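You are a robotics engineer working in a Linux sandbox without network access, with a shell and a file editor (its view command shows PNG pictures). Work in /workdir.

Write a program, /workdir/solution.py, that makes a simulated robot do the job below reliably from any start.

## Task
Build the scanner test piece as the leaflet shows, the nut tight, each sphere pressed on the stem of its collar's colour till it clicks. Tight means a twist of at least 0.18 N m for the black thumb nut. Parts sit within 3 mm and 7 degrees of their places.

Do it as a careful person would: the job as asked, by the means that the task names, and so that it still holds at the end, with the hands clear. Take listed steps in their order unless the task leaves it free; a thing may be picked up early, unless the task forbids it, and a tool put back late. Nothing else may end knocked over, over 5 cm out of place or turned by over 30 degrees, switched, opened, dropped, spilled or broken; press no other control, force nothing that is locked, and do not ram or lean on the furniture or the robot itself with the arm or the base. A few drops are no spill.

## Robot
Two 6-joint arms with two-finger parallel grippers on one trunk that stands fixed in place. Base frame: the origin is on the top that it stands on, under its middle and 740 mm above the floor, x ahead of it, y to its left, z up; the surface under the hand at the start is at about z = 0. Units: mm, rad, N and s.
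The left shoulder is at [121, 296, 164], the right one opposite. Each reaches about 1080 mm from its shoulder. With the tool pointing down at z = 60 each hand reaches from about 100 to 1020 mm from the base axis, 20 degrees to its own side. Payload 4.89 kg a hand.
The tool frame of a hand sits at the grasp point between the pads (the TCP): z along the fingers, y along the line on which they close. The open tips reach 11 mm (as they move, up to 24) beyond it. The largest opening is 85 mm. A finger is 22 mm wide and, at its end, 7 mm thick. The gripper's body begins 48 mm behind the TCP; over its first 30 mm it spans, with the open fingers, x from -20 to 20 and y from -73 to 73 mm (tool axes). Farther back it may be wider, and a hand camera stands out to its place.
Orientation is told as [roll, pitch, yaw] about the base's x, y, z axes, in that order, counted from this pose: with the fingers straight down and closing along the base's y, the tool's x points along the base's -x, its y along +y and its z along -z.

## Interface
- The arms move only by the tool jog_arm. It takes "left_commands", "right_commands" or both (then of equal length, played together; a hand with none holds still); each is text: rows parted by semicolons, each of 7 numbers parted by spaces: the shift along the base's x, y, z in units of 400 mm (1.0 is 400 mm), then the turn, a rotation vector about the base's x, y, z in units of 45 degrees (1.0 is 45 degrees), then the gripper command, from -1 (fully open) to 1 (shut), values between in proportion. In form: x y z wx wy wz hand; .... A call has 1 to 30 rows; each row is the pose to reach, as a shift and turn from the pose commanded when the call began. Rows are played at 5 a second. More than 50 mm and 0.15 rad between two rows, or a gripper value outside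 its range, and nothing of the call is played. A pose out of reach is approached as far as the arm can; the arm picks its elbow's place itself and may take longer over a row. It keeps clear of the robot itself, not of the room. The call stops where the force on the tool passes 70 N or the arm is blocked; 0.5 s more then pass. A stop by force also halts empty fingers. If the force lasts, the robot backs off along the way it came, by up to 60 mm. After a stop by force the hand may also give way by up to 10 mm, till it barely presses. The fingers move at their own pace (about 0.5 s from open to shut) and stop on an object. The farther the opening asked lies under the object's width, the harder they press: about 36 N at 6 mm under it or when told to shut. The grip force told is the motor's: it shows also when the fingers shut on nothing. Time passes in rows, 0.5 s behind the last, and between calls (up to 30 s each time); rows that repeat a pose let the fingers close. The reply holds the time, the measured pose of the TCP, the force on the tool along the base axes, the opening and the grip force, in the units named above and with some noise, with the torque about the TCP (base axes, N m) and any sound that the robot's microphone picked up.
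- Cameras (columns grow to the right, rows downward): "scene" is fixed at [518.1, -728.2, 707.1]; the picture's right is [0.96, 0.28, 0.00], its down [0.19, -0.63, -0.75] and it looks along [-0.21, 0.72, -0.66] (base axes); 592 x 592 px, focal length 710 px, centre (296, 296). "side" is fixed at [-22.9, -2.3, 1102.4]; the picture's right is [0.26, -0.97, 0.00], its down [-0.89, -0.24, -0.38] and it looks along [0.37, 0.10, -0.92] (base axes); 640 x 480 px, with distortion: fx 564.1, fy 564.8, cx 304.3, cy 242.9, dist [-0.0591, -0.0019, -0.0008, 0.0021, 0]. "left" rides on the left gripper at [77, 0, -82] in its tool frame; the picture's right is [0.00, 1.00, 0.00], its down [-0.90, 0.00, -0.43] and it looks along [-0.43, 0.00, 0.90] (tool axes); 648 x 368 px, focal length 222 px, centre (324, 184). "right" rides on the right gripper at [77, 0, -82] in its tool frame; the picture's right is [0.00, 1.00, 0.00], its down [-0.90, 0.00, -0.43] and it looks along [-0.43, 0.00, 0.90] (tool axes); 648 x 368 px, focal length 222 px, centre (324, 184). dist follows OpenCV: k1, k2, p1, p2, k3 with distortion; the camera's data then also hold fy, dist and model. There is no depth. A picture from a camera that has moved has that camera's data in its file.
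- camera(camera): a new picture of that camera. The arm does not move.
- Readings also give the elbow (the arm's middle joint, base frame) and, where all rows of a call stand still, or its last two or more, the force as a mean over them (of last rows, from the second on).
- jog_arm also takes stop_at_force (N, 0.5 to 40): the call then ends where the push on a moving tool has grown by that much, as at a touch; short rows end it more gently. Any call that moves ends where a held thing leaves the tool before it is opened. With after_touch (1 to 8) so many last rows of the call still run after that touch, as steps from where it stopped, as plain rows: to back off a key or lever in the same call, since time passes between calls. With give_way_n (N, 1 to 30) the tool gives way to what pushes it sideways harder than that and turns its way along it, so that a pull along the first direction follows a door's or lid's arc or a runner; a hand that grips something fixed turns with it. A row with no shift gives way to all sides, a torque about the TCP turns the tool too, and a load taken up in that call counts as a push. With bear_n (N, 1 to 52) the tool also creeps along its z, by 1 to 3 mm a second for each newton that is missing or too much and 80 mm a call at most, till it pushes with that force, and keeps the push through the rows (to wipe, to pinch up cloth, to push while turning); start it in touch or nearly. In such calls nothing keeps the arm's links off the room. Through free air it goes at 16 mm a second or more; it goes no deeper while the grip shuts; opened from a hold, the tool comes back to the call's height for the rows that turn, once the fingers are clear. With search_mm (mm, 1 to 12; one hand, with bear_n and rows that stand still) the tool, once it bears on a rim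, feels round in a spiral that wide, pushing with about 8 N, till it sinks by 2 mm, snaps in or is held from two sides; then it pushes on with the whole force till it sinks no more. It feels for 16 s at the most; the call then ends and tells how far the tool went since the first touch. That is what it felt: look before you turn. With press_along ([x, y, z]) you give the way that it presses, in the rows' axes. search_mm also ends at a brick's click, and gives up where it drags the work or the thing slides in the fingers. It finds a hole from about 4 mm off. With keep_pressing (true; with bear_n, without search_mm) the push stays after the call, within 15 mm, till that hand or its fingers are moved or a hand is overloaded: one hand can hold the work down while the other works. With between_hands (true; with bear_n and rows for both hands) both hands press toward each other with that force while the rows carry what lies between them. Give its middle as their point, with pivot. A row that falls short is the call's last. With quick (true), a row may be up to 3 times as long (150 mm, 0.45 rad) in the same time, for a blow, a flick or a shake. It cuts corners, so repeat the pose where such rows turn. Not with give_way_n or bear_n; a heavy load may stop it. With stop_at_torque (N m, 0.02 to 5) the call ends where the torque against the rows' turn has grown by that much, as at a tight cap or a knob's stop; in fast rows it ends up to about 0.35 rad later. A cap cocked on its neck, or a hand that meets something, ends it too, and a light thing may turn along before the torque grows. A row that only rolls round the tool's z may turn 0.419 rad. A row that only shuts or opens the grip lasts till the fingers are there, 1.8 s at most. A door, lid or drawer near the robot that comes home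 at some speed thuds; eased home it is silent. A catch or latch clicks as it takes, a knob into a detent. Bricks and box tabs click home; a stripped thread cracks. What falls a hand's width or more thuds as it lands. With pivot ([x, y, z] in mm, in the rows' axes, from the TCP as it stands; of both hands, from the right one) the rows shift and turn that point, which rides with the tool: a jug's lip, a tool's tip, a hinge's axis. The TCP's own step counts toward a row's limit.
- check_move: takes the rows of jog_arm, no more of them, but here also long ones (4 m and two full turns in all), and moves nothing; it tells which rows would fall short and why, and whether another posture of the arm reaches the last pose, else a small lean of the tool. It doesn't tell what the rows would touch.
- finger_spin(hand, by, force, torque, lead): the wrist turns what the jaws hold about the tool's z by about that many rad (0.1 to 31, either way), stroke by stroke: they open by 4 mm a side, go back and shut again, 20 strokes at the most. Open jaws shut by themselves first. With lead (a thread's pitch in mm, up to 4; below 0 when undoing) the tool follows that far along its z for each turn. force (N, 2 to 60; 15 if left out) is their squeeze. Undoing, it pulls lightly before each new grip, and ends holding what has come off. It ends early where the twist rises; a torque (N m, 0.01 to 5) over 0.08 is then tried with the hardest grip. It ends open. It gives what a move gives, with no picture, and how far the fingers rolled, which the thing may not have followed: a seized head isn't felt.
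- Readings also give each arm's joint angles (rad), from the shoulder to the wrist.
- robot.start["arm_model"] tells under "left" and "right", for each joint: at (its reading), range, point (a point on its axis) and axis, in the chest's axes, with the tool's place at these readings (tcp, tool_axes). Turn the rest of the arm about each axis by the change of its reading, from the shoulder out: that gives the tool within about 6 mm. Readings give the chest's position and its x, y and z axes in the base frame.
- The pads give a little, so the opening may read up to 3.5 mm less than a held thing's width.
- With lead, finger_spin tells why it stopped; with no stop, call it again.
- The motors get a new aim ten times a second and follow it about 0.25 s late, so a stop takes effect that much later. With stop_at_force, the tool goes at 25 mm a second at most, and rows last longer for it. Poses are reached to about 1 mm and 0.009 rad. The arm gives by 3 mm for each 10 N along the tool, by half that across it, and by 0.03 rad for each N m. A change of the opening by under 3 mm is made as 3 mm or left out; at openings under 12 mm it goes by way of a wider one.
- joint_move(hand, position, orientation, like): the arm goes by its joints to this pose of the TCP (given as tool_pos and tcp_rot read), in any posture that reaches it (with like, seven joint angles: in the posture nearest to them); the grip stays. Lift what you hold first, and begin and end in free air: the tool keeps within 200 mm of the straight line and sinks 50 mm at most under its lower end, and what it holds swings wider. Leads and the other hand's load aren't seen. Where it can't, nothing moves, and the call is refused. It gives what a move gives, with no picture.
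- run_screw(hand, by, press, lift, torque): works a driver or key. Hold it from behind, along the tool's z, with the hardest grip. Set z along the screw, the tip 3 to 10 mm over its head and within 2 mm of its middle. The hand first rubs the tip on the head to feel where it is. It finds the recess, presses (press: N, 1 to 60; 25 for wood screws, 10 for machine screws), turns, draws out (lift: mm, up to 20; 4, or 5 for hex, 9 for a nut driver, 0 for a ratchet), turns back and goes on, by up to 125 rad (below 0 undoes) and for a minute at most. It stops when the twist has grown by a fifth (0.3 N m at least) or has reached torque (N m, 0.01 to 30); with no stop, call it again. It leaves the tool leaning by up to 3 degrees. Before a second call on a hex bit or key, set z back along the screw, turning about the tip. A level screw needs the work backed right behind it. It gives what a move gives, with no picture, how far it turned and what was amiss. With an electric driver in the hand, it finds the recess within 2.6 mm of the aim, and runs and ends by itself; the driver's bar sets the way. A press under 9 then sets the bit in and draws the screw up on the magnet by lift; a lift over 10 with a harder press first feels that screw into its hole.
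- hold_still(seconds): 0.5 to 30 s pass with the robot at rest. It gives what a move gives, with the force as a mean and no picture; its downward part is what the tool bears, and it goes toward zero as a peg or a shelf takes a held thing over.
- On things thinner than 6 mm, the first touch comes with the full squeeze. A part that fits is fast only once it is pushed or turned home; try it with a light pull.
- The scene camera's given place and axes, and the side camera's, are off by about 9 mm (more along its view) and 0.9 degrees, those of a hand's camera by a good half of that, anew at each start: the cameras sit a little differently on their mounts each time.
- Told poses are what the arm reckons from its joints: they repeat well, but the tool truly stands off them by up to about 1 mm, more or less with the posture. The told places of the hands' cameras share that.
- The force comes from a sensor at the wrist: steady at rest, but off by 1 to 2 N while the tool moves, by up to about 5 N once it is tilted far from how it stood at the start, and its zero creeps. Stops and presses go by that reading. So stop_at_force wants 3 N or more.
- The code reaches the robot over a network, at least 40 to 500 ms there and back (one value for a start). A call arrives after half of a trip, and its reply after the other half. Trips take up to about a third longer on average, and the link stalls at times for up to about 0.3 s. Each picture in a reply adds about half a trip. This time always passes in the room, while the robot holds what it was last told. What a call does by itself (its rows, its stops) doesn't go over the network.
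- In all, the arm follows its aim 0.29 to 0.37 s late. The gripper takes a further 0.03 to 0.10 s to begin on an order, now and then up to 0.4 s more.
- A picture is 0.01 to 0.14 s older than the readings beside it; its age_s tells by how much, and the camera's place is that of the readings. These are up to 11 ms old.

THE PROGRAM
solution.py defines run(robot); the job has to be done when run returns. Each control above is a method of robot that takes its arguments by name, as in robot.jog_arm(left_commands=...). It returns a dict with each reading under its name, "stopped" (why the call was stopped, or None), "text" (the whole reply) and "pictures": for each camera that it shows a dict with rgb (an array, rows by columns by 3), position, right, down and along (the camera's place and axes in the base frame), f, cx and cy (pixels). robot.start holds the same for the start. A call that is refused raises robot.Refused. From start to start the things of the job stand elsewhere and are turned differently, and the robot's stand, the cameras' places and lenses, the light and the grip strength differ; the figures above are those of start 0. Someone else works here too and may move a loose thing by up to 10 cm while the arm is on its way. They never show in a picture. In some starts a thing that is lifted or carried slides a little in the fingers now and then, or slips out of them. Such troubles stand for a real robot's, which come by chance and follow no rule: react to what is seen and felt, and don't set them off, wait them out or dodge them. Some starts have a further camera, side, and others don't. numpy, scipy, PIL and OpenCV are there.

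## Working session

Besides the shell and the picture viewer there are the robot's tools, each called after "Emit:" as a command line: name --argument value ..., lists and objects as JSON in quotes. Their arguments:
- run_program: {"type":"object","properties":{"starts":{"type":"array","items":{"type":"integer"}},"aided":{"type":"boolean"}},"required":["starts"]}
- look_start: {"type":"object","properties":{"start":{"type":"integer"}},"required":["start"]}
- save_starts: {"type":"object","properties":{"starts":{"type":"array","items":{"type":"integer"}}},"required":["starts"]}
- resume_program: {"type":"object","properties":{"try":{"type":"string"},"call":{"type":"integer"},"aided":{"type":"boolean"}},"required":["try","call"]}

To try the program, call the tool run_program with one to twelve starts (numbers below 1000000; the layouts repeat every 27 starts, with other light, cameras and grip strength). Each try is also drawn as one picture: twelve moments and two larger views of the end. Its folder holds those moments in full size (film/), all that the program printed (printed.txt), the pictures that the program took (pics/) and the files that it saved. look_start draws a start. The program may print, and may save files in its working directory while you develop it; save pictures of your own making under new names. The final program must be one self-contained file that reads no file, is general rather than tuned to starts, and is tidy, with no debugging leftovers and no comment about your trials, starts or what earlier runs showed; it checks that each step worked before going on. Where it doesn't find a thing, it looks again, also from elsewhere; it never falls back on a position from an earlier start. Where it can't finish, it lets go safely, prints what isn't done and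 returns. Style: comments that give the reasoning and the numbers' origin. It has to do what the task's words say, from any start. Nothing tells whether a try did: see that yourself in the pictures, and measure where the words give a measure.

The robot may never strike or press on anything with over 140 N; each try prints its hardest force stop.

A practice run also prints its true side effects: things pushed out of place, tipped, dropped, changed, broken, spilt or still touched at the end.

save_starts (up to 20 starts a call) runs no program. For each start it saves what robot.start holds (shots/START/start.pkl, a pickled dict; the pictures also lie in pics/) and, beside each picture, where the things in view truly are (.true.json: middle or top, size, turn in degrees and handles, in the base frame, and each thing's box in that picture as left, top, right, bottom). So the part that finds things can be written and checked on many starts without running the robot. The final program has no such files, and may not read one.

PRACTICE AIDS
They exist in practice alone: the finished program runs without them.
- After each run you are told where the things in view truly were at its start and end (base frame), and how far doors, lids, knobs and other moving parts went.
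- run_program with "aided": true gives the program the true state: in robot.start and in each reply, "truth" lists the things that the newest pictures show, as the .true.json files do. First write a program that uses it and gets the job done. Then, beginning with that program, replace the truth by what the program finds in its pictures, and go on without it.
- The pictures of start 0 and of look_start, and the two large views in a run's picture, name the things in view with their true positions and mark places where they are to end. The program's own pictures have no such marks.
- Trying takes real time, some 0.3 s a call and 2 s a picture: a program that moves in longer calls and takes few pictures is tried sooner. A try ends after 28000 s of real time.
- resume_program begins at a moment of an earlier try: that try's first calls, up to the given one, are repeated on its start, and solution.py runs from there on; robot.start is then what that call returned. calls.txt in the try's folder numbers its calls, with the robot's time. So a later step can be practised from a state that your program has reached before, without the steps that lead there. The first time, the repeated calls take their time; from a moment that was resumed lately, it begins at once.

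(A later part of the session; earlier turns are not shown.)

View /workdir/runs/040_start159/film.png

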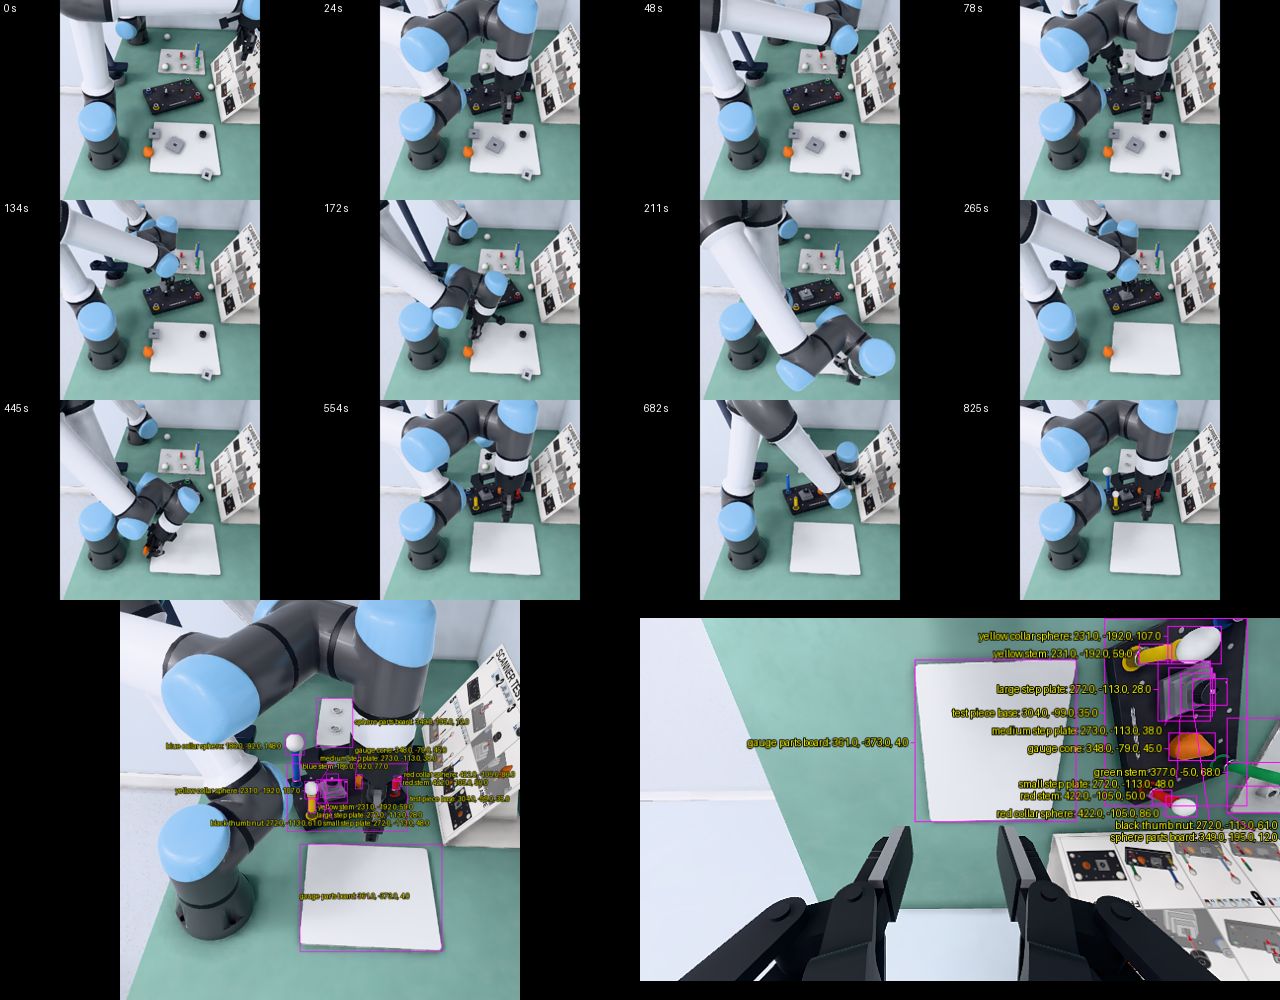

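```bash
cd /workdir && wc -l src/*.py solution.py && cat src/60_job.py
```

```text
   267 src/10_shapes.py
    90 src/15_kit.py
   374 src/30_arm.py
   508 src/40_vision.py
   227 src/50_plan.py
   631 src/60_job.py
  2136 solution.py
  4233 total


# ------------------------------------------------------- moving and looking

SIDES = {'left': 1, 'right': -1}
PARK = (340, 430, 300)        # where the left hand waits; the right one mirrors it
PARK_AHEAD = (530, 290, 300)  # or here, to let the other hand reach in close to this arm's foot
# Where the left camera surveys from, as x, y, z, yaw and pitch; the right one mirrors it.
# They show the base from all round and at several rolls, as the calibration needs.
SURVEY = [(330, 400, 290, 0, 0), (330, 350, 280, 45, 0), (330, 130, 290, 0, 0), (330, -20, 270, -90, 0),
          (280, 60, 270, 90, 10), (210, 170, 290, 0, 25), (250, 390, 290, 0, 25), (400, 350, 280, -45, 25)]
SEARCH_SPOTS = flat_grid((150, 320, 480), (-480, -300, -110, 110, 300, 480), 15).reshape(-1, 3)
# The least likeness of a true part in a poor light; look-alikes stay under it.
LIKE = {'plate': 0.47, 'nut': 0.37, 'cone': 0.45, 'stem': 0.4, 'sphere': 0.3}
FAINT = 0.6   # this share of it will do where the part is expected, or is yet to be seen close up


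class Scene:
    """The things on the table, and how the hands go and look for them."""

    def __init__(self, robot):
        self.robot = robot
        self.arms = {hand: Arm(robot, hand) for hand in SIDES}
        self.room = Room(self.arms)
        self.base, self.parts = make_base(), make_parts()
        self.boards = [make_board(False), make_board(True)]

    @property
    def things(self):
        return [thing for thing in self.room.things if thing.pose is not None]

    @property
    def placed_parts(self):
        return [part for part in self.parts if part.pose is not None]

    def park(self, arm, spot=PARK):
        pose = frame(DOWN, np.multiply(spot, (1, SIDES[arm.hand], 1)))
        if length(arm.aim[:3, 3] - pose[:3, 3]) > 10:
            self.room.go(arm, pose)

    def take_turn(self, arm):
        """Only one arm works at a time; the other waits out of its way."""
        self.park(self.room.other(arm))
        return arm

    def arms_for(self, place):
        """The arm on that side first."""
        return sorted(self.arms.values(), key=lambda arm: -SIDES[arm.hand] * place[1])

    def snap(self, arm):
        if arm.load:
            arm.load[0].pose = arm.tool @ arm.load[1]
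        picture = self.robot.camera(camera=arm.hand)['pictures'][arm.hand]
        return View(arm, picture, links(arm.hand, arm.joints)[1][:5] + self.room.other(arm).rods() + TRUNK)

    def look(self, target, back=85, arm=None, **wishes):
        """A picture of the target from the best place that this arm, or either, gets to."""
        for arm in [arm] if arm else self.arms_for(target):
            for pose in itertools.islice(lookouts(self.room, self.take_turn(arm), target, back, **wishes), 3):
                with contextlib.suppress(Trouble):
                    self.room.go(arm, pose)
                    return self.snap(arm)
        raise Trouble('no place to look from')

    def close_ups(self, part):
        views, axis = [], part.pose[:3, 2] if part.kind in ('stem', 'sphere') else None
        for _ in range(2):
            views.append(self.look(part.place, earlier=views, axis=axis, skip=(part,)))
        return views

    def mind_unseen(self):
        """Keeps the arms above any part whose place is not known."""
        heights = [BOARD_TOP + np.ptp(part.skin[:, 2]) + 8 for part in self.parts if part.pose is None]
        self.room.unseen = Thing('unseen', [Block(250, 700, 0, max(heights))], shift(450 * X)) if heights else None

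    def tour(self, rise):
        """Pictures from the survey's places, or so far over them; finds the base and calibrates on it."""
        views = []
        for hand, side in SIDES.items():
            arm = self.take_turn(self.arms[hand])
            for x, y, z, yaw, pitch in SURVEY:
                rotation = turn(np.radians(side * yaw) * Z) @ turn(np.radians(pitch) * Y) @ DOWN
                self.room.go(arm, frame(rotation, (x, side * y, z + rise) - rotation @ CAMERA[:3, 3]), 85)
                views.append(self.snap(arm))
            arm.mount, arm.cast = np.eye(4), colour_cast(views[-len(SURVEY):])
        for view in views:
            view.develop()
        rough = find_base(views)
        for arm in self.arms.values():
            self.base.pose = calibrate(self.base_views(arm, views, rough), rough)
        return views

    def base_views(self, arm, views, rough):
        """This arm's pictures, and more of the base if it stands so far to the other side that few show it."""
        own = [view for view in views if view.arm is arm]
        for _ in range(5):
            showing = [view for view in own if len(dots_seen(view, rough, 16)[0]) >= 4]
            note('showing', arm.hand, len(showing))  #dev
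            if len(showing) >= 4:
                break
            with contextlib.suppress(Trouble):
                own.append(self.look(rough[:3, 3], 170, arm, earlier=showing + own[len(SURVEY):]))
        return own

    def survey(self):
        """Finds the room and all that is in it."""
        # Till they are seen, the walls and the leaflet are taken to be as near as they can be.
        leaflet = make_leaflet(360)
        leaflet.pose = shift(425 * X) @ LEAFLET_LEAN
        self.room.walls, self.room.things = np.array([645.0, 580.0]), [leaflet]
        self.mind_unseen()
        for arm in self.arms.values():
            arm.line(shift(max(320 - arm.aim[2, 3], 0) * Z) @ arm.aim, in_air=True)
        try:
            views = self.tour(0)
        except Trouble as trouble:
            print(f'Once more: {trouble}.')
            views = self.tour(30)
        self.room.walls, leaflet = find_walls(views), make_leaflet()
        leaflet.pose = find_leaflet(views, self.room.walls[0])
        for board, side in zip(self.boards, (-1, 1)):
            board.pose = find_board(board, views, side)
        self.room.things = [self.base, leaflet, *self.boards, *self.parts]
        # A plate's shape fits a smaller plate better than a larger one, so the small ones are claimed first.
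        for part in sorted(self.parts, key=lambda part: part.width if part.kind == 'plate' else np.inf):
            part.last_seen = self.boards[part.kind in ('stem', 'sphere')].place
            self.recognise(part, views, LIKE[part.kind])
        for part in self.parts:
            if part.pose is None:
                with contextlib.suppress(Trouble):   # it is looked for again when its turn comes
                    self.inspect(part, views)
        self.mind_unseen()

    def recognise(self, part, views, least, rejected=()):
        """Tries the spots that hint at the part, and takes the best if it is alike enough."""
        part.pose, matches = None, []
        for spot in clues(part, views, self.base, self.things)[:8]:
            score, pose = match(part, spot, views, self.base, self.things)
            # One close look may have been aimed badly, but hardly two.
            if sum(length(apply(pose, part.middle) - place) < 25 for place in rejected) < 2:
                matches.append((score, pose))
                if score > 1.15 * LIKE[part.kind]:
                    break
        if matches:
            score, pose = max(matches, key=lambda pair: pair[0])
            part.last_seen, part.pose = apply(pose, part.middle), pose if score > least else None
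        note('recognise', part.name, np.round([m[0] for m in matches], 2), part.pose is not None and where(part))  #dev

    def inspect(self, part, older=()):
        """Measures the part's pose in two close-ups, and returns them.

        If it is not where it was, it is looked for: there first, then farther and farther off.
        """
        views, rejected, balls, doubtful = [], [], [], [(0.75 * LIKE[part.kind], None, None)]
        near = (part.last_seen if part.pose is None else part.place) * (1, 1, 0) + 15 * Z
        spots = [near, near, near, *sorted(SEARCH_SPOTS, key=lambda spot: length(spot - near))]
        while spots and len(rejected) < 10:
            # It takes two views to tell standing from lying; and old ones may show it before it fell or rolled.
            if part.pose is None and len(views) + len(older) > 1:
                self.recognise(part, [*older, *views[-6:]], FAINT * LIKE[part.kind], rejected)
            self.mind_unseen()
            if part.pose is None:
                if part.kind == 'sphere' and len(views) + len(older) > 2 and len(balls) < 6:
                    # A ball can hide its collar from one side, but not from three.
                    new = [spot for spot in strays([*older, *views], self.things, self.room.walls)
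                           if all(length(spot - ball) > 40 for ball in balls)]
                    note('strays', new)  #dev
                    balls, spots = balls + new[:1], 3 * new[:1] + spots
                older = ()   # they may show it where it no longer is
                with contextlib.suppress(Trouble):
                    # A sphere that stands on its collar shows its colour only from the side.
                    axis = Z if part.kind == 'sphere' and len(spots) % 2 else None
                    views.append(self.look(spots.pop(0), 150, earlier=views[-2:], axis=axis))
                continue
            close, part.last_seen = self.close_ups(part), part.place
            score, part.pose = measure(part, close, self.base, self.things)
            note('inspect', part.name, score, where(part), part.place - part.last_seen); keep('inspect', part, close)  #dev
            if score > LIKE[part.kind]:
                return close
            rejected.append(part.last_seen)
            doubtful.append((score, part.pose, close))
            views, part.pose = views + close, None
        # With nothing better anywhere, a near miss is the part in a poor light.
        _, part.pose, close = max(doubtful, key=lambda entry: entry[0])
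        self.mind_unseen()
        if close is None:
            raise Lost(f'the {part.name} was not found')
        return close

    def base_from(self, view, guess=None):
        """The base's pose in this picture, if enough dots show. The base and its load are noted there."""
        seen = base_in(view, self.base.pose if guess is None else guess, self.placed_parts)
        if seen is not None:
            pose = level(*seen[:2, 3], 0, yaw_of(seen))
            for part in self.parts:
                if part.seated:
                    part.pose = pose @ inverse(self.base.pose) @ part.pose
            self.base.pose = pose
        return seen

    def locate_base(self, arm):
        """Looks at the base from above, and for it if it has been moved."""
        views = []
        for _ in range(4):
            views.append(self.look(self.base.place, 150, arm, earlier=views, skip=(self.base, *self.parts)))
            if self.base_from(views[-1]) is not None:
                return
            if len(views) > 1 and self.base_from(views[-1], find_base(views)) is not None:
                self.base_from(views[-1])
                return
        raise Trouble('the base was not found')


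# ----------------------------------------------------------------- the job

NUT_TWIST = 0.28   # N m; half as much again as is asked for
SEATED = 3.5       # mm from the seat; the errors of picture and arm stay under it, and a rim is twice as high
LEANING = 14.0     # mm; a stem's 4 degrees of play in its socket move the highest ball by 9 mm
EMPTY = 3.0        # mm; fingers that are shut this far hold nothing, as no part has a place so thin
ATTEMPTS = 15      # for each part


class Job(Scene):
    """Takes each part from where it lies to its seat."""

    def holder(self):
        return next((arm for arm in self.arms.values() if arm.load), None)

    def stem_for(self, sphere):
        return next(part for part in self.parts if part.kind == 'stem' and part.colour == sphere.colour)

    def free_arms(self, part, spots):
        """The arms in turn, each with the other one out of its way."""
        for spot, arm in itertools.product(spots, self.arms_for(part.place)):
            try:
                self.park(self.room.other(arm), spot)
            except Trouble:
                continue
            yield arm

    def plan_grasp(self, part):
        """The arm and its hold; failing one that can seat the part, one that can bring it into the open."""
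        stages = [(self.base.pose @ part.seat, [PARK]), (None, [PARK, PARK_AHEAD])]
        in_vain = sum(length(tool[:3, 3] - part.place) < 40 for tool in part.shunned)
        for goal, spots in stages[1:] if in_vain % 4 == 3 else stages:   # every fourth try takes the easiest hold
            for arm in self.free_arms(part, spots):
                _, held, tool, opening = choose_hold(self.room, arm, part, goal)
                if held is not None:
                    return arm, held, tool, opening
        self.shove(part)
        raise Trouble(f'the {part.name} had to be pushed into the open')

    def shove(self, part):
        """Pushes a part that no fingers can get round, after a new look at its neighbours."""
        for other in self.placed_parts:
            if other is not part and not other.seated and length(other.place - part.place) < 70:
                self.inspect(other)
        for arm in self.free_arms(part, [PARK, PARK_AHEAD]):
            tool, move = choose_push(self.room, arm, part)
            if tool is not None:
                part.shunned.append(tool)
                self.room.go(arm, tool @ shift(-APPROACH * Z), 0)
                if self.reach(arm, tool):
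                    arm.line(shift(move) @ tool, step=3, stop_at_force=5)   # slowly, or it would roll on
                    arm.line(shift(-4 * unit(move)) @ arm.tool)
                    part.pose = shift((arm.tool[:3, 3] - tool[:3, 3]) * (1, 1, 0) - 4 * unit(move)) @ part.pose
                    note('shoved', part.name, arm.tool[:3, 3] - tool[:3, 3], arm.force)  #dev
                self.let_go(arm, 0)
                return
        raise Trouble(f'no hand can get at the {part.name}')

    def fetch(self, part, views):
        """Takes the part that these close-ups show in a hand."""
        self.room.unseen = None   # a part that is still missing is not here, and must not hold up the others
        arm, held, tool, opening = self.plan_grasp(part)
        part.shunned.append(tool)   # should it come to another try, that is made otherwise
        self.room.go(arm, tool @ shift(-APPROACH * Z), opening)
        # The last picture counts most: it shares the arm's error with the grasp.
        view, grasp = self.snap(arm), inverse(part.pose) @ tool
        pose = fit(part, part.pose, views + [view], others=self.things, reaches=(2, 1.2, 1))
        pose = fit(part, pose, [view], (0.6, 0.6, 0.6, 0, 0, 0), others=self.things, reaches=(1.5, 1))
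< truncated lines 291-366 >
...des[np.argmax(likeness(part, was, [view], offsets=slides))])
        poses = [fit(part, move @ was, [view], spread, move @ anchor, reaches=(3, 2, 1.2, 1, 1))
                 for move in (np.eye(4), slide)]
        # Along the line of sight, a wrong place may look up to a third better than the true one.
        scores = [likeness(part, pose, [view])[0] for pose in poses]
        score, part.pose = max(scores), poses[int(scores[1] > 1.4 * scores[0])]
        change = inverse(anchor) @ part.pose @ inverse(was) @ anchor  #dev
        note('in hand', part.name, score, change[:3, 3], np.degrees(turn_vector(change[:3, :3])), np.array(scores)); keep('hand', part, [view])  #dev
        if score < FAINT * LIKE[part.kind]:
            raise Awkward(f'the {part.name} could not be made out in the fingers')
        arm.load = part, inverse(view.tool) @ part.pose
        return length(apply(part.pose, part.skin) - apply(was, part.skin)).max()

    def seat_from(self, view, part):
        """The seat as this picture has it, or None where it shows too little."""
        base = self.base_from(view)
        if part.kind != 'sphere':
            return None if base is None else base @ part.seat
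        # A stem leans a little in its socket, so a sphere is aimed at the stem itself.
        stem = self.stem_for(part)
        upright = (self.base.pose if base is None else base) @ stem.seat
        pose = fit(stem, upright, [view], (0.4, 0.4, 0.2, 0.012, 0.012, 0), upright, self.things, (3, 2, 1.2, 1))
        score, seat = likeness(stem, pose, [view], self.things)[0], inverse(stem.seat) @ part.seat
        note('stem', base is not None, score, (pose @ seat - upright @ seat)[:3, 3]); keep('stem', stem, [view], pose)  #dev
        return pose @ seat if score > FAINT * LIKE['stem'] else None

    def hover(self, arm):
        """Brings the held part over its seat; returns the tool's pose with it seated, and the opening."""
        part, located = arm.load[0], False
        rise = part.entry + HOVER
        for _ in range(5):
            seat = self.base.pose @ part.seat
            stances = Stances(self.room, arm, part, spun(part, seat), arm.load[1], rise)
            _, tool, opening = stances.best()
            if tool is None:
                _, tool, opening = stances.best(least=-3)   # if the part has pivoted, some of the arm's play may go
            if tool is None or not arm.grips(part):
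                break
            self.room.go(arm, shift(rise * Z) @ tool)
            view = self.snap(arm)
            if self.measure_load(view) > 5:
                continue   # the hand has to stand otherwise
            pose, seen = part.pose, self.seat_from(view, part)
            if seen is None and located and part.kind == 'sphere':
                self.stem_for(part).seated = False
                raise Trouble(f'the stem for the {part.name} was not seen in its socket')
            if seen is not None or located:
                return aligned(part, pose, seat if seen is None else seen) @ inverse(arm.load[1]), opening
            self.locate_base(arm)
            located = True
        raise Awkward(f'the {part.name} cannot be set in as it is held')

    def deliver(self, arm):
        """Carries the held part to its seat, sets it in and lets go."""
        part, snaps = arm.load[0], arm.snaps
        tool, opening = self.hover(arm)
        part.shunned.append(tool)
        arm.line(shift((part.entry + 4) * Z) @ tool, step=10)
        # A stem or the cone that is half way in drops the rest, so an unseen slide does no harm.
        over, leeway = self.lower(arm, part.play @ tool), part.entry / 2 if part.kind in ('stem', 'cone') else SEATED
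        if over > leeway:
            # It bears on a rim: let the hand feel round for the hole.
            arm.play([arm.aim] * 2, bear_n=8, search_mm=4, press_along=[0, 0, -1])
            note('search', arm.tool[:3, 3] - tool[:3, 3], arm.force)  #dev
            over = self.lower(arm, part.play @ tool)
        if not -SEATED < over <= leeway and arm.snaps == snaps:
            arm.line(shift((tool[2, 3] + part.entry + HOVER - arm.aim[2, 3]) * Z) @ arm.aim, step=10)
            raise Awkward(f'the {part.name} did not go on')
        if part.kind == 'sphere':
            # With more force than this, the ball slides in the fingers.
            part.fast = arm.snaps > snaps or self.press(arm, (16, 24))
        part.pose = part.play @ aligned(part, part.pose, self.base.pose @ part.seat)
        self.let_go(arm, opening)
        self.confirm(part, [self.snap(arm)])
        part.shunned.clear()

    @staticmethod
    def lower(arm, tool):
        """Lowers the hand till it bears on something; returns how far that is over this pose."""
        for force in (5, 5, 7, 9):
            arm.line(shift((tool[2, 3] - 2 * SEATED - arm.aim[2, 3]) * Z) @ arm.aim, step=2, stop_at_force=force)
            note('lower', force, arm.tool[:3, 3] - tool[:3, 3], arm.force)  #dev
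            if not arm.grips(arm.load[0]):
                raise Awkward(f'the {arm.load[0].name} came out of the fingers')
            over = arm.tool[2, 3] - tool[2, 3]
            if over < (2.5 if force == 5 else SEATED):
                break
            arm.play([arm.tool])   # goes along with a chamfer's push to the side
        return over

    @staticmethod
    def press(arm, forces):
        """Pushes straight down, harder and harder; whether a snap was heard."""
        snaps = arm.snaps
        for force in forces:
            # The arm gives 0.3 mm for each N; 3 mm more are for the snap and for slack.
            arm.line(shift(-(0.3 * force + 3) * Z) @ arm.tool, step=1, rest=1, stop_at_force=force)
            note('press', force, arm.tool[:3, 3], arm.force, arm.snaps - snaps)  #dev
            if arm.snaps > snaps:
                return True
        return False

    def on_seat(self, part, pose):
        """Whether this pose is the part's seat; a nut that is not yet tight may be anywhere on its thread."""
        local = inverse(self.base.pose @ part.seat) @ pose
        offset = apply(local, part.middle) - part.middle
        if part.kind == 'nut' and not part.fast:
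            offset[2] -= np.clip(offset[2], 0, THREAD_LENGTH)
        return length(offset) < SEATED and tilt_of(local) < np.radians(10 if part.kind == 'sphere' else 7)

    def sits(self, part, views, share):
        """Whether the pictures show the part on its seat, with this share of its usual likeness."""
        pose = fit(part, part.pose, views, (1.5, 1.5, 2, 0.1, 0.1, 0.1), others=self.things, reaches=(4, 3, 2, 1.2))
        score = likeness(part, pose, views, self.things)[0]
        note('set', part.name, len(views), score, apply(pose, part.middle) - part.place, np.degrees(tilt_of(pose))); keep('set', part, views, pose)  #dev
        return score > share * LIKE[part.kind] and self.on_seat(part, pose)

    def confirm(self, part, views):
        """Checks a part in these pictures, and in close-ups if they leave a doubt."""
        part.seated = self.sits(part, views, 0.85) or self.sits(part, self.close_ups(part), FAINT)
        if not part.seated:
            raise Trouble(f'the {part.name} is not on its seat')

    def stand_over(self, part, beyond_tips, opening=None):
        """Brings a hand upright over a seated part; returns the arm, its pose to work from, and the opening."""
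        depth = tip_reach(part.width if opening is None else opening) + beyond_tips
        held = frame(DOWN, depth * Z) @ shift(-part.grip_point)
        for arm in sorted(self.arms.values(), key=lambda arm: length(arm.tool[:3, 3] - part.place)):
            stances = Stances(self.room, self.take_turn(arm), part, spun(part, part.pose), held, 0)
            stances.cost += np.nan_to_num(abs(stances.joints[:, 5]))   # leaves the wrist room for its strokes
            _, tool, wide = stances.best()
            if tool is not None:
                grasp = inverse(part.pose) @ tool
                self.room.go(arm, tool @ shift(-APPROACH * Z), wide if opening is None else opening)
                if self.base_from(self.snap(arm)) is None:
                    self.locate_base(arm)
                    self.room.go(arm, part.pose @ grasp @ shift(-APPROACH * Z))
                return arm, part.pose @ grasp, arm.opening
        raise Trouble(f'no hand can stand over the {part.name}')

    def tighten(self, nut):
        """Spins the nut down its stud till the twist rises to what is asked."""
        arm, tool, opening = self.stand_over(nut, -9)
        home = (self.base.pose @ nut.seat @ inverse(nut.pose) @ tool)[2, 3]   # the tool's height with the nut down
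        if self.reach(arm, tool):
            # The hand follows the thread down, so a nut that only spins ends this too.
            for _ in range(8):
                reply = arm.call(self.robot.finger_spin, hand=arm.hand, by=31, lead=THREAD_PITCH, torque=NUT_TWIST)
                note('spin', reply['stopped'], reply['fingers rolled'], arm.tool[:3, 3] - tool[:3, 3], arm.force)  #dev
                nut.fast = 'torque asked for' in (reply['stopped'] or '')
                if reply['stopped'] or arm.tool[2, 3] < home - 3:
                    break
            arm.aim = arm.tool.copy()
            nut.pose = shift((0 if nut.fast else max(arm.tool[2, 3] - home, 0)) * Z) @ self.base.pose @ nut.seat
        self.let_go(arm, opening)
        self.confirm(nut, [self.snap(arm)])
        if not nut.fast:
            raise Trouble('the nut is not tight yet')

    def push_home(self, sphere):
        """Presses on top of the ball with the shut fingertips."""
        arm, tool, _ = self.stand_over(sphere, sphere.width / 2, 0)
        arm.line(shift(-3 * Z) @ tool, step=3, stop_at_force=5)
        sphere.fast = self.press(arm, (18, 26, 36))   # push fits take 30 N at the most
        self.let_go(arm, 0)
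        self.confirm(sphere, [self.snap(arm)])
        if not sphere.fast:
            raise Trouble(f'the {sphere.name} did not click')

    def straighten(self, sphere):
        """Under its ball a tall stem can stay leaning in its socket; this swings both upright about its foot."""
        arm, tool, opening = self.stand_over(sphere, -9)
        foot = (self.base.pose @ self.stem_for(sphere).seat)[:3, 3]
        upright = shift(foot) @ frame(swing(unit(sphere.place - foot), Z)) @ shift(-foot)
        if self.reach(arm, tool):
            arm.fingers(0)
            arm.line(upright @ arm.aim, step=2, rest=2, stop_at_force=8)
            note('straighten', arm.tool[:3, 3] - tool[:3, 3], arm.force, arm.gap)  #dev
            sphere.pose = self.base.pose @ sphere.seat
        self.let_go(arm, opening)
        self.confirm(sphere, self.close_ups(sphere))

    def work_on(self, part):
        """Takes a part through its steps, from wherever it was left."""
        if not part.seated and not self.holder():
            views = self.inspect(part)
            part.seated = self.on_seat(part, part.pose)
            off = length(part.place - apply(self.base.pose @ part.seat, part.middle))
            if not part.seated and part.kind == 'sphere' and part.fast and off < LEANING:
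                self.straighten(part)
            elif not part.seated:
                self.fetch(part, views)
        if not part.seated:
            self.deliver(self.holder())
        if not part.done:
            (self.tighten if part.kind == 'nut' else self.push_home)(part)

    def review(self):
        """Looks the finished piece over from three sides."""
        views = []
        for _ in range(3):
            views.append(self.look(self.base.place + 40 * Z, 150, earlier=views, skip=(self.base, *self.parts)))
            self.base_from(views[-1])
        for part in self.parts:
            if part.kind != 'plate':   # the nut holds the plates, and hides much of them
                self.confirm(part, views)

    def note_slip(self, arm):
        """The place of a part that has slipped out is not known, unless it has fallen on its seat."""
        part, arm.load = arm.load[0], None
        print(f'The {part.name} slipped out of the fingers.')
        part.last_seen, part.pose = arm.tool[:3, 3], part.play @ self.base.pose @ part.seat
        with contextlib.suppress(Trouble):
            part.seated = length((part.place - part.last_seen)[:2]) < 50 and self.sits(part, self.close_ups(part), 1)
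        if not part.seated:
            part.pose = None

    def empty_hand(self, unless=None):
        """Puts down what a hand holds, but for this part."""
        arm = self.holder()
        if arm and arm.gap <= EMPTY:
            self.note_slip(arm)
        elif arm and arm.load[0] is not unless:
            self.set_aside(arm)

    def next_part(self, attempts):
        """The first one that is not done. Stems, and spheres, go on in any order: a stubborn one lets others by."""
        undone = [part for part in self.parts if not part.done]
        if undone and undone[0].kind in ('stem', 'sphere'):
            return min((part for part in undone if part.kind == undone[0].kind), key=lambda part: attempts[part] // 3)
        return next(iter(undone), None)

    def build(self):
        """Works on part after part, till all are done; a trouble only makes it look again."""
        attempts, awkward, last = collections.Counter(), False, None
        while True:
            part = self.next_part(attempts)
            attempts[part] += 1
            if attempts[part] > ATTEMPTS:
                raise Trouble(f'the {part.name} could not be fitted' if part else 'the piece could not be looked over')
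            try:
                self.empty_hand(None if awkward else part)
                awkward = False
                if part is None:
                    return self.review()
                self.work_on(part)
            except Trouble as trouble:
                print(f'Once more: {trouble}.')
                note('TROUBLE', trouble)  #dev
                # The same trouble twice running will not go away with the hold as it is, either.
                awkward = awkward or isinstance(trouble, Awkward) or str(trouble) == last
                last = str(trouble)
                attempts[part] += 4 * isinstance(trouble, Lost)   # such a search is worth five attempts

    def stand_clear(self):
        """Puts down what is still held, and takes both hands away."""
        with contextlib.suppress(Trouble):
            self.empty_hand()
        for arm in sorted(self.arms.values(), key=lambda arm: arm.tool[2, 3]):
            with contextlib.suppress(Trouble):
                self.park(arm)


def run(robot):
    robot = _Logged(robot)  #dev
    job = Job(robot)
    try:
        job.survey()
        job.build()
        print('The test piece is built.')
    except Trouble as trouble:
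        undone = ', '.join(part.name for part in job.parts if not part.done)
        print(f'Stopped: {trouble}. Not done: {undone or "the last look at the piece"}.')
    finally:
        job.stand_clear()
```

```bash
cd /workdir && sed -n 286,372p src/60_job.py
```

```text
        part.pose, tool = pose, pose @ grasp
        # Fingers that shut with a tip on top of something would wedge the hand against it.
        if self.reach(arm, tool) and self.shows(self.snap(arm), part) > FAINT * min(LIKE[part.kind], score):
            arm.play([arm.tool if arm.force[2] > 3 else arm.aim] * 4, 0)
        note('shut', arm.gap, arm.tool[:3, 3] - tool[:3, 3], arm.force)  #dev
        if arm.opening or not arm.grips(part):
            self.let_go(arm, opening)
            raise Trouble(f'the fingers missed the {part.name}')
        # The fingers centre it between them, whatever the picture said.
        arm.load = part, shift((inverse(arm.tool) @ tool)[:3, 3] * (1, 0, 1)) @ held
        arm.taken_at, part.fast = tool, False
        lifted = self.reach(arm, shift(LIFT * Z) @ arm.aim, 12) and arm.grips(part)
        if not lifted and arm.gap > EMPTY:
            # It is stuck, or has slid till it hangs by a thinner place: it goes back where it was.
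            arm.line(tool, step=3, stop_at_force=4)
            self.let_go(arm, opening)
            raise Trouble(f'the {part.name} did not come up well')

    def shows(self, view, part):
        """The part's likeness where it is thought to be, give or take a mm."""
        pose = fit(part, part.pose, [view], (0.6, 0.6, 0.6, 0, 0, 0), others=self.things, reaches=(1.5, 1))
        note('shows', part.name, likeness(part, pose, [view], self.things)[0], apply(pose, part.middle) - part.place); keep('shows', part, [view], pose)  #dev
        return likeness(part, pose, [view], self.things)[0]

    @staticmethod
    def reach(arm, pose, force=6):
        """Straight to a pose, stopping at a touch; whether it got there. A brush may stop it once."""
        for _ in range(2):
            arm.line(pose, step=5, stop_at_force=force)
            if length(arm.tool[:3, 3] - pose[:3, 3]) < 2.5:
                return True
        return False

    @staticmethod
    def let_go(arm, opening):
        arm.play([arm.tool])   # takes the strain off first, or the hand would spring
        arm.fingers(opening)
        arm.load = None
        arm.line(arm.aim @ shift(-APPROACH * Z), step=15, rest=1)

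    def set_aside(self, arm):
        """Puts the held part down in the open, if it can be so that a hand can then take it to its seat."""
        part, held = arm.load
        self.park(arm)
        places = list(itertools.islice(resting_places(self.room, self.take_turn(arm)), 12))
        if not places:
            raise Trouble(f'there is no room to put the {part.name} down')

        def handy(place):
            part.pose = place[0] @ held
            return any(choose_hold(self.room, other, part, self.base.pose @ part.seat)[1] is not None
                       for other in self.arms_for(part.place))

        tool, opening = next(filter(handy, places), places[0])
        self.room.go(arm, shift(LIFT * Z) @ tool)
        arm.line(shift(-4 * Z) @ tool, step=3, stop_at_force=4)
        part.pose = arm.tool @ held
        note('aside', part.name, where(part), arm.tool[:3, 3] - tool[:3, 3])  #dev
        self.let_go(arm, opening)

    def measure_load(self, view):
        """Fits the held part's pose in the fingers; returns how far it has slid or pivoted there."""
        arm, (part, held) = view.arm, view.arm.load
        was = part.pose
        anchor = view.tool @ shift(apply(held, part.grip_point))
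        # Flat pads leave a ball free to roll any way, all else only about their line.
        loose = 0.1 if part.kind == 'sphere' else 0.01
        spread = (1, 0.5, 1, loose, 0.05, loose)
        # It slides down between the pads: as they stand now, as they stood when they took it, or in between.
        downs = -unit(along(view.tool[2, :3], arm.taken_at[2, :3], 0.35) * (1, 0, 1)) @ view.tool[:3, :3].T
        slides = (downs[:, None] * np.arange(3, 22, 1.5)[:, None]).reshape(-1, 3)
        slide = shift(slides[np.argmax(likeness(part, was, [view], offsets=slides))])
        poses = [fit(part, move @ was, [view], spread, move @ anchor, reaches=(3, 2, 1.2, 1, 1))
                 for move in (np.eye(4), slide)]
        # Along the line of sight, a wrong place may look up to a third better than the true one.
        scores = [likeness(part, pose, [view])[0] for pose in poses]
        score, part.pose = max(scores), poses[int(scores[1] > 1.4 * scores[0])]
        change = inverse(anchor) @ part.pose @ inverse(was) @ anchor  #dev
        note('in hand', part.name, score, change[:3, 3], np.degrees(turn_vector(change[:3, :3])), np.array(scores)); keep('hand', part, [view])  #dev
        if score < FAINT * LIKE[part.kind]:
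            raise Awkward(f'the {part.name} could not be made out in the fingers')
        arm.load = part, inverse(view.tool) @ part.pose
        return length(apply(part.pose, part.skin) - apply(was, part.skin)).max()

    def seat_from(self, view, part):
        """The seat as this picture has it, or None where it shows too little."""
        base = self.base_from(view)
```

```bash
cd /workdir && ls; ls tries 2>/dev/null | tail -20; cat dev/sum.py; cat dev/build.py
```

```text
dev
ov.py
ov2.py
pics
runs
shots
solution.py
src
src_013
src_015
src_018
src_024
src_025
src_030
src_035
src_038
src_040
start0
v
"""sum.py <run prefix>: what is out of the ordinary in each trace"""
import sys,re,glob,numpy as np
for f in [f for a in sys.argv[1:] for f in sorted(glob.glob(f'/workdir/runs/{a}*/trace.txt'))]:
    print('==',f.split('/')[-2]); part=''; n=0
    for l in open(f):
        l=l.rstrip(); show=False
        m=re.search(r'(inspect|pregrasp|in hand|set|hold) (\w+ step plate|thumb nut|cone|\w+ stem|\w+ sphere)',l)
        if m: part=m[2]
        v=[np.array(x.split(),float) for x in re.findall(r'\[([-\d. e]+)\]',l)]
        if re.search('TROUBLE|aside|search|push |shoved|heard: (?!snap)',l) or ('STOPPED' in l and 'twist' not in l): show=True
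        elif ' in hand ' in l: show=np.abs(v[0]).max()>2 or np.abs(v[1]).max()>5
        elif ' inspect ' in l: show=np.linalg.norm(v[1])>4
        elif ' pregrasp ' in l: show=np.linalg.norm(v[0])>1.5
        elif ' lower 7' in l or ' lower 9' in l or ' press 18' in l or ' press 26' in l or ' press 36' in l: show=True; l+=' '+part
        elif ' hold ' in l: show=' False ' in l or 'inf' in l or float(l.split('True')[1].split()[0])>7
        elif ' set ' in l: show=bool(re.search(r' set \D+ 2 ',l))
        elif ' recognise ' in l: show=l.endswith('False')
        elif ' stem False' in l: show=True
        if 'no place to look' in l: show=False
        if show:
            n+=1
            if n<=14: print('  ',l[:170])
    if n>14: print('   ...',n-14,'more')
"""dev: with tracing; final: without the lines marked #dev"""
import sys,glob
def build(dev=True):
    s=''.join(open(f).read() for f in sorted(glob.glob('/workdir/src/*.py')))
    if dev: return s+open('/workdir/dev/log.py').read()
    return ''.join(l for l in s.splitlines(True) if not l.rstrip().endswith('#dev'))
if __name__=='__main__':
    s=build(sys.argv[1]=='dev'); compile(s,'solution.py','exec'); open('/workdir/solution.py','w').write(s); print(len(s.splitlines()),'lines')
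```

```bash
cd /workdir && ls runs | tail -14; python3 dev/sum.py 040 2>&1 | cut -c1-170 | head -120
```

```text
039_start149
039_start151
040_start159
040_start160
040_start161
040_start162
040_start163
040_start164
040_start165
040_start166
040_start167
040_start168
040_start169
040_start170
== 040_start159
== 040_start160
== 040_start161
   132 438s inspect cone 0.73 [ 426.7 -359.7   28.8] tilt 2.3 [1.93 0.18 4.05]
   152 480s hold red stem left True inf False
   153 484s hold red stem right True inf False
   153 484s hold red stem left False 11.58 pitch 120 across -0.6 depth -0.9 open 29 lean 28
   160 501s TROUBLE the red stem cannot be set in as it is held
   162 508s hold red stem right True 12.04 pitch -75 across 0.0 depth 3.5 open 29 lean 16
   165 519s aside red stem [ 360.2 -260.1   16. ] tilt 91.3 [ 0.17 -0.01  0.31]
   174 538s hold red stem right True 11.98 pitch -75 across 0.0 depth 3.5 open 29 lean 16
   284 790s stem False 0.61 [-0.27  0.19 -0.  ]
== 040_start162
   38 61s recognise blue sphere [0.29 0.07] False
   56 128s STOPPED stopped in row 5 (right hand): the held thing left the tool; the commanded pose is now the measured one
   56 128s TROUBLE the right arm was held up: stopped in row 5 (right hand): the held thing left the tool; the commanded pose is now the measured one
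== 040_start163
   40 68s recognise blue sphere [0.23 0.03] False
   52 122s pregrasp large step plate 0.5 [-0.07  0.05 -1.75] 0.35
   239 604s stem False 0.5 [ 0.09 -0.36  0.03]
   282 683s stem False 0.47 [-0.73  0.51 -0.01]
== 040_start164
   38 69s recognise blue sphere [0.29 0.07] False
   113 251s STOPPED stopped in row 8 (right hand): the held thing left the tool; the commanded pose is now the measured one
   113 251s TROUBLE the thumb nut cannot be set in as it is held
   114 253s heard: thud
   117 258s recognise thumb nut [0.08 0.16 0.12 0.12 0.12 0.12 0.12 0.12] False
   123 276s inspect thumb nut 0.19 [289.3 -11.   38.5] tilt 138.7 [-0.83  7.48  0.45]
   128 296s inspect thumb nut 0.26 [299.3  59.8  34.7] tilt 98.1 [-4.01  1.22 -4.16]
   132 313s recognise thumb nut [0.13 0.   0.   0.14 0.15 0.13 0.13] False
   140 355s inspect thumb nut 0.37 [351.7  41.9  36.7] tilt 83.2 [ 3.21 -3.48  0.27]
   144 374s recognise thumb nut [0.09 0.03 0.13 0.15 0.14 0.13 0.11] False
   147 394s recognise thumb nut [0.03 0.   0.   0.13 0.15 0.14 0.13] False
   149 411s recognise thumb nut [0.03 0.08 0.   0.18 0.12 0.09 0.09] False
   151 427s recognise thumb nut [0.06 0.08 0.1  0.12 0.05 0.06 0.06] False
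   153 444s recognise thumb nut [0.13 0.04 0.09 0.11 0.09 0.   0.08] False
   ... 147 more
== 040_start165
   40 72s recognise blue sphere [] False
   40 72s recognise blue sphere [] False
   227 618s in hand blue stem 0.55 [ 0.41 -0.03 13.49] [ 0.1 -0.3  0. ] [0.34 0.55]
   249 658s stem False 0.64 [ 0.13 -0.39  0.07]
   270 702s STOPPED stopped in row 9 (left hand): the held thing left the tool; the commanded pose is now the measured one
   270 702s TROUBLE the left arm was held up: stopped in row 9 (left hand): the held thing left the tool; the commanded pose is now the measured one
   289 746s stem False 0.64 [ 0.48 -0.35 -0.01]
   310 791s STOPPED stopped in row 15 (left hand): the held thing left the tool; the commanded pose is now the measured one
   310 791s TROUBLE the left arm was held up: stopped in row 15 (left hand): the held thing left the tool; the commanded pose is now the measured one
   314 797s recognise green sphere [0.07] False
   351 878s stem False 0.63 [0.09 0.95 0.01]
== 040_start166
   96 229s lower 7 [-0.02 -0.16  0.79] [-0.4  0.   0.2] small step plate
== 040_start167
   60 128s hold medium step plate right True 8.05 pitch 30 across 7.0 depth 3.5 open 58 lean 20
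   115 222s lower 7 [-1.17  1.06 -2.05] [-3.2  1.4  1.4] thumb nut
   153 438s hold red stem left True inf False
   154 442s hold red stem right True inf False
   154 442s hold red stem left False 12.31 pitch -135 across 1.2 depth -1.2 open 29 lean 44
   160 454s TROUBLE the red stem cannot be set in as it is held
   161 455s STOPPED stopped in row 6 (left hand): the held thing left the tool; the commanded pose is now the measured one
   161 455s TROUBLE the left arm was held up: stopped in row 6 (left hand): the held thing left the tool; the commanded pose is now the measured one
   169 466s hold red stem left True inf False
   170 471s hold red stem right True inf False
   170 471s hold red stem left False 8.39 pitch -90 across 8.8 depth 5.0 open 29 lean 2
   177 482s TROUBLE the red stem cannot be set in as it is held
   178 484s hold red stem right True 10.72 pitch 30 across -7.0 depth 5.0 open 29 lean 60
   180 494s aside red stem [ 359.7 -200.1   18.6] tilt 90.3 [-0.29 -0.15  3.31]
   ... 12 more
== 040_start168
   68 145s TROUBLE the medium step plate is no longer where it was
   72 150s inspect medium step plate 0.23 [ 256.6 -151.2    7. ] tilt 10.3 [-2.5   9.57 -6.52]
   155 428s lower 7 [-0.57  0.03  7.42] [-0.6 -0.4 -0.5] cone
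   157 432s lower 9 [-0.97 -0.57 -1.88] [-0.3 -0.1  1.4] cone
   253 607s stem False 0.52 [-0.17  0.2   0.03]
   294 680s stem False 0.48 [-0.42  0.02 -0.01]
== 040_start169
   41 78s recognise blue sphere [0.02 0.27] False
   93 213s pregrasp small step plate 0.51 [-0.5   0.   -1.58] 0.43
   113 250s TROUBLE the thumb nut is no longer where it was
   150 474s pregrasp cone 0.77 [ 0.26  0.27 -1.59] 0.73
   266 720s hold yellow sphere left True 10.59 pitch -90 across 5.0 depth 3.5 open 44 lean 20
== 040_start170
   69 166s STOPPED stopped in row 4 (right hand): the held thing left the tool; the commanded pose is now the measured one
   69 166s TROUBLE the right arm was held up: stopped in row 4 (right hand): the held thing left the tool; the commanded pose is now the measured one
   114 250s hold thumb nut right True 9.33 pitch 75 across 5.0 depth 6.5 open 42 lean 32
   123 275s STOPPED stopped in row 4 (right hand): the held thing left the tool; the commanded pose is now the measured one
   123 275s heard: thud
   123 275s TROUBLE the right arm was held up: stopped in row 4 (right hand): the held thing left the tool; the commanded pose is now the measured one
   131 287s hold thumb nut right True inf False
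   132 291s hold thumb nut left True inf False
   132 291s hold thumb nut right False 10.61 pitch 135 across -13.8 depth -2.3 open 42 lean 47
   139 305s TROUBLE the thumb nut cannot be set in as it is held
   142 318s aside thumb nut [380.6 -19.7  16.3] tilt 89.8 [ 0.62  0.29 -1.31]
   149 329s hold thumb nut right True 7.1 pitch 45 across -3.0 depth 6.5 open 42 lean 44
   185 557s TROUBLE the fingers missed the cone
   203 589s lower 7 [-0.79  0.98  1.62] [-1.4  0.3  0.2] cone
   ... 6 more
```

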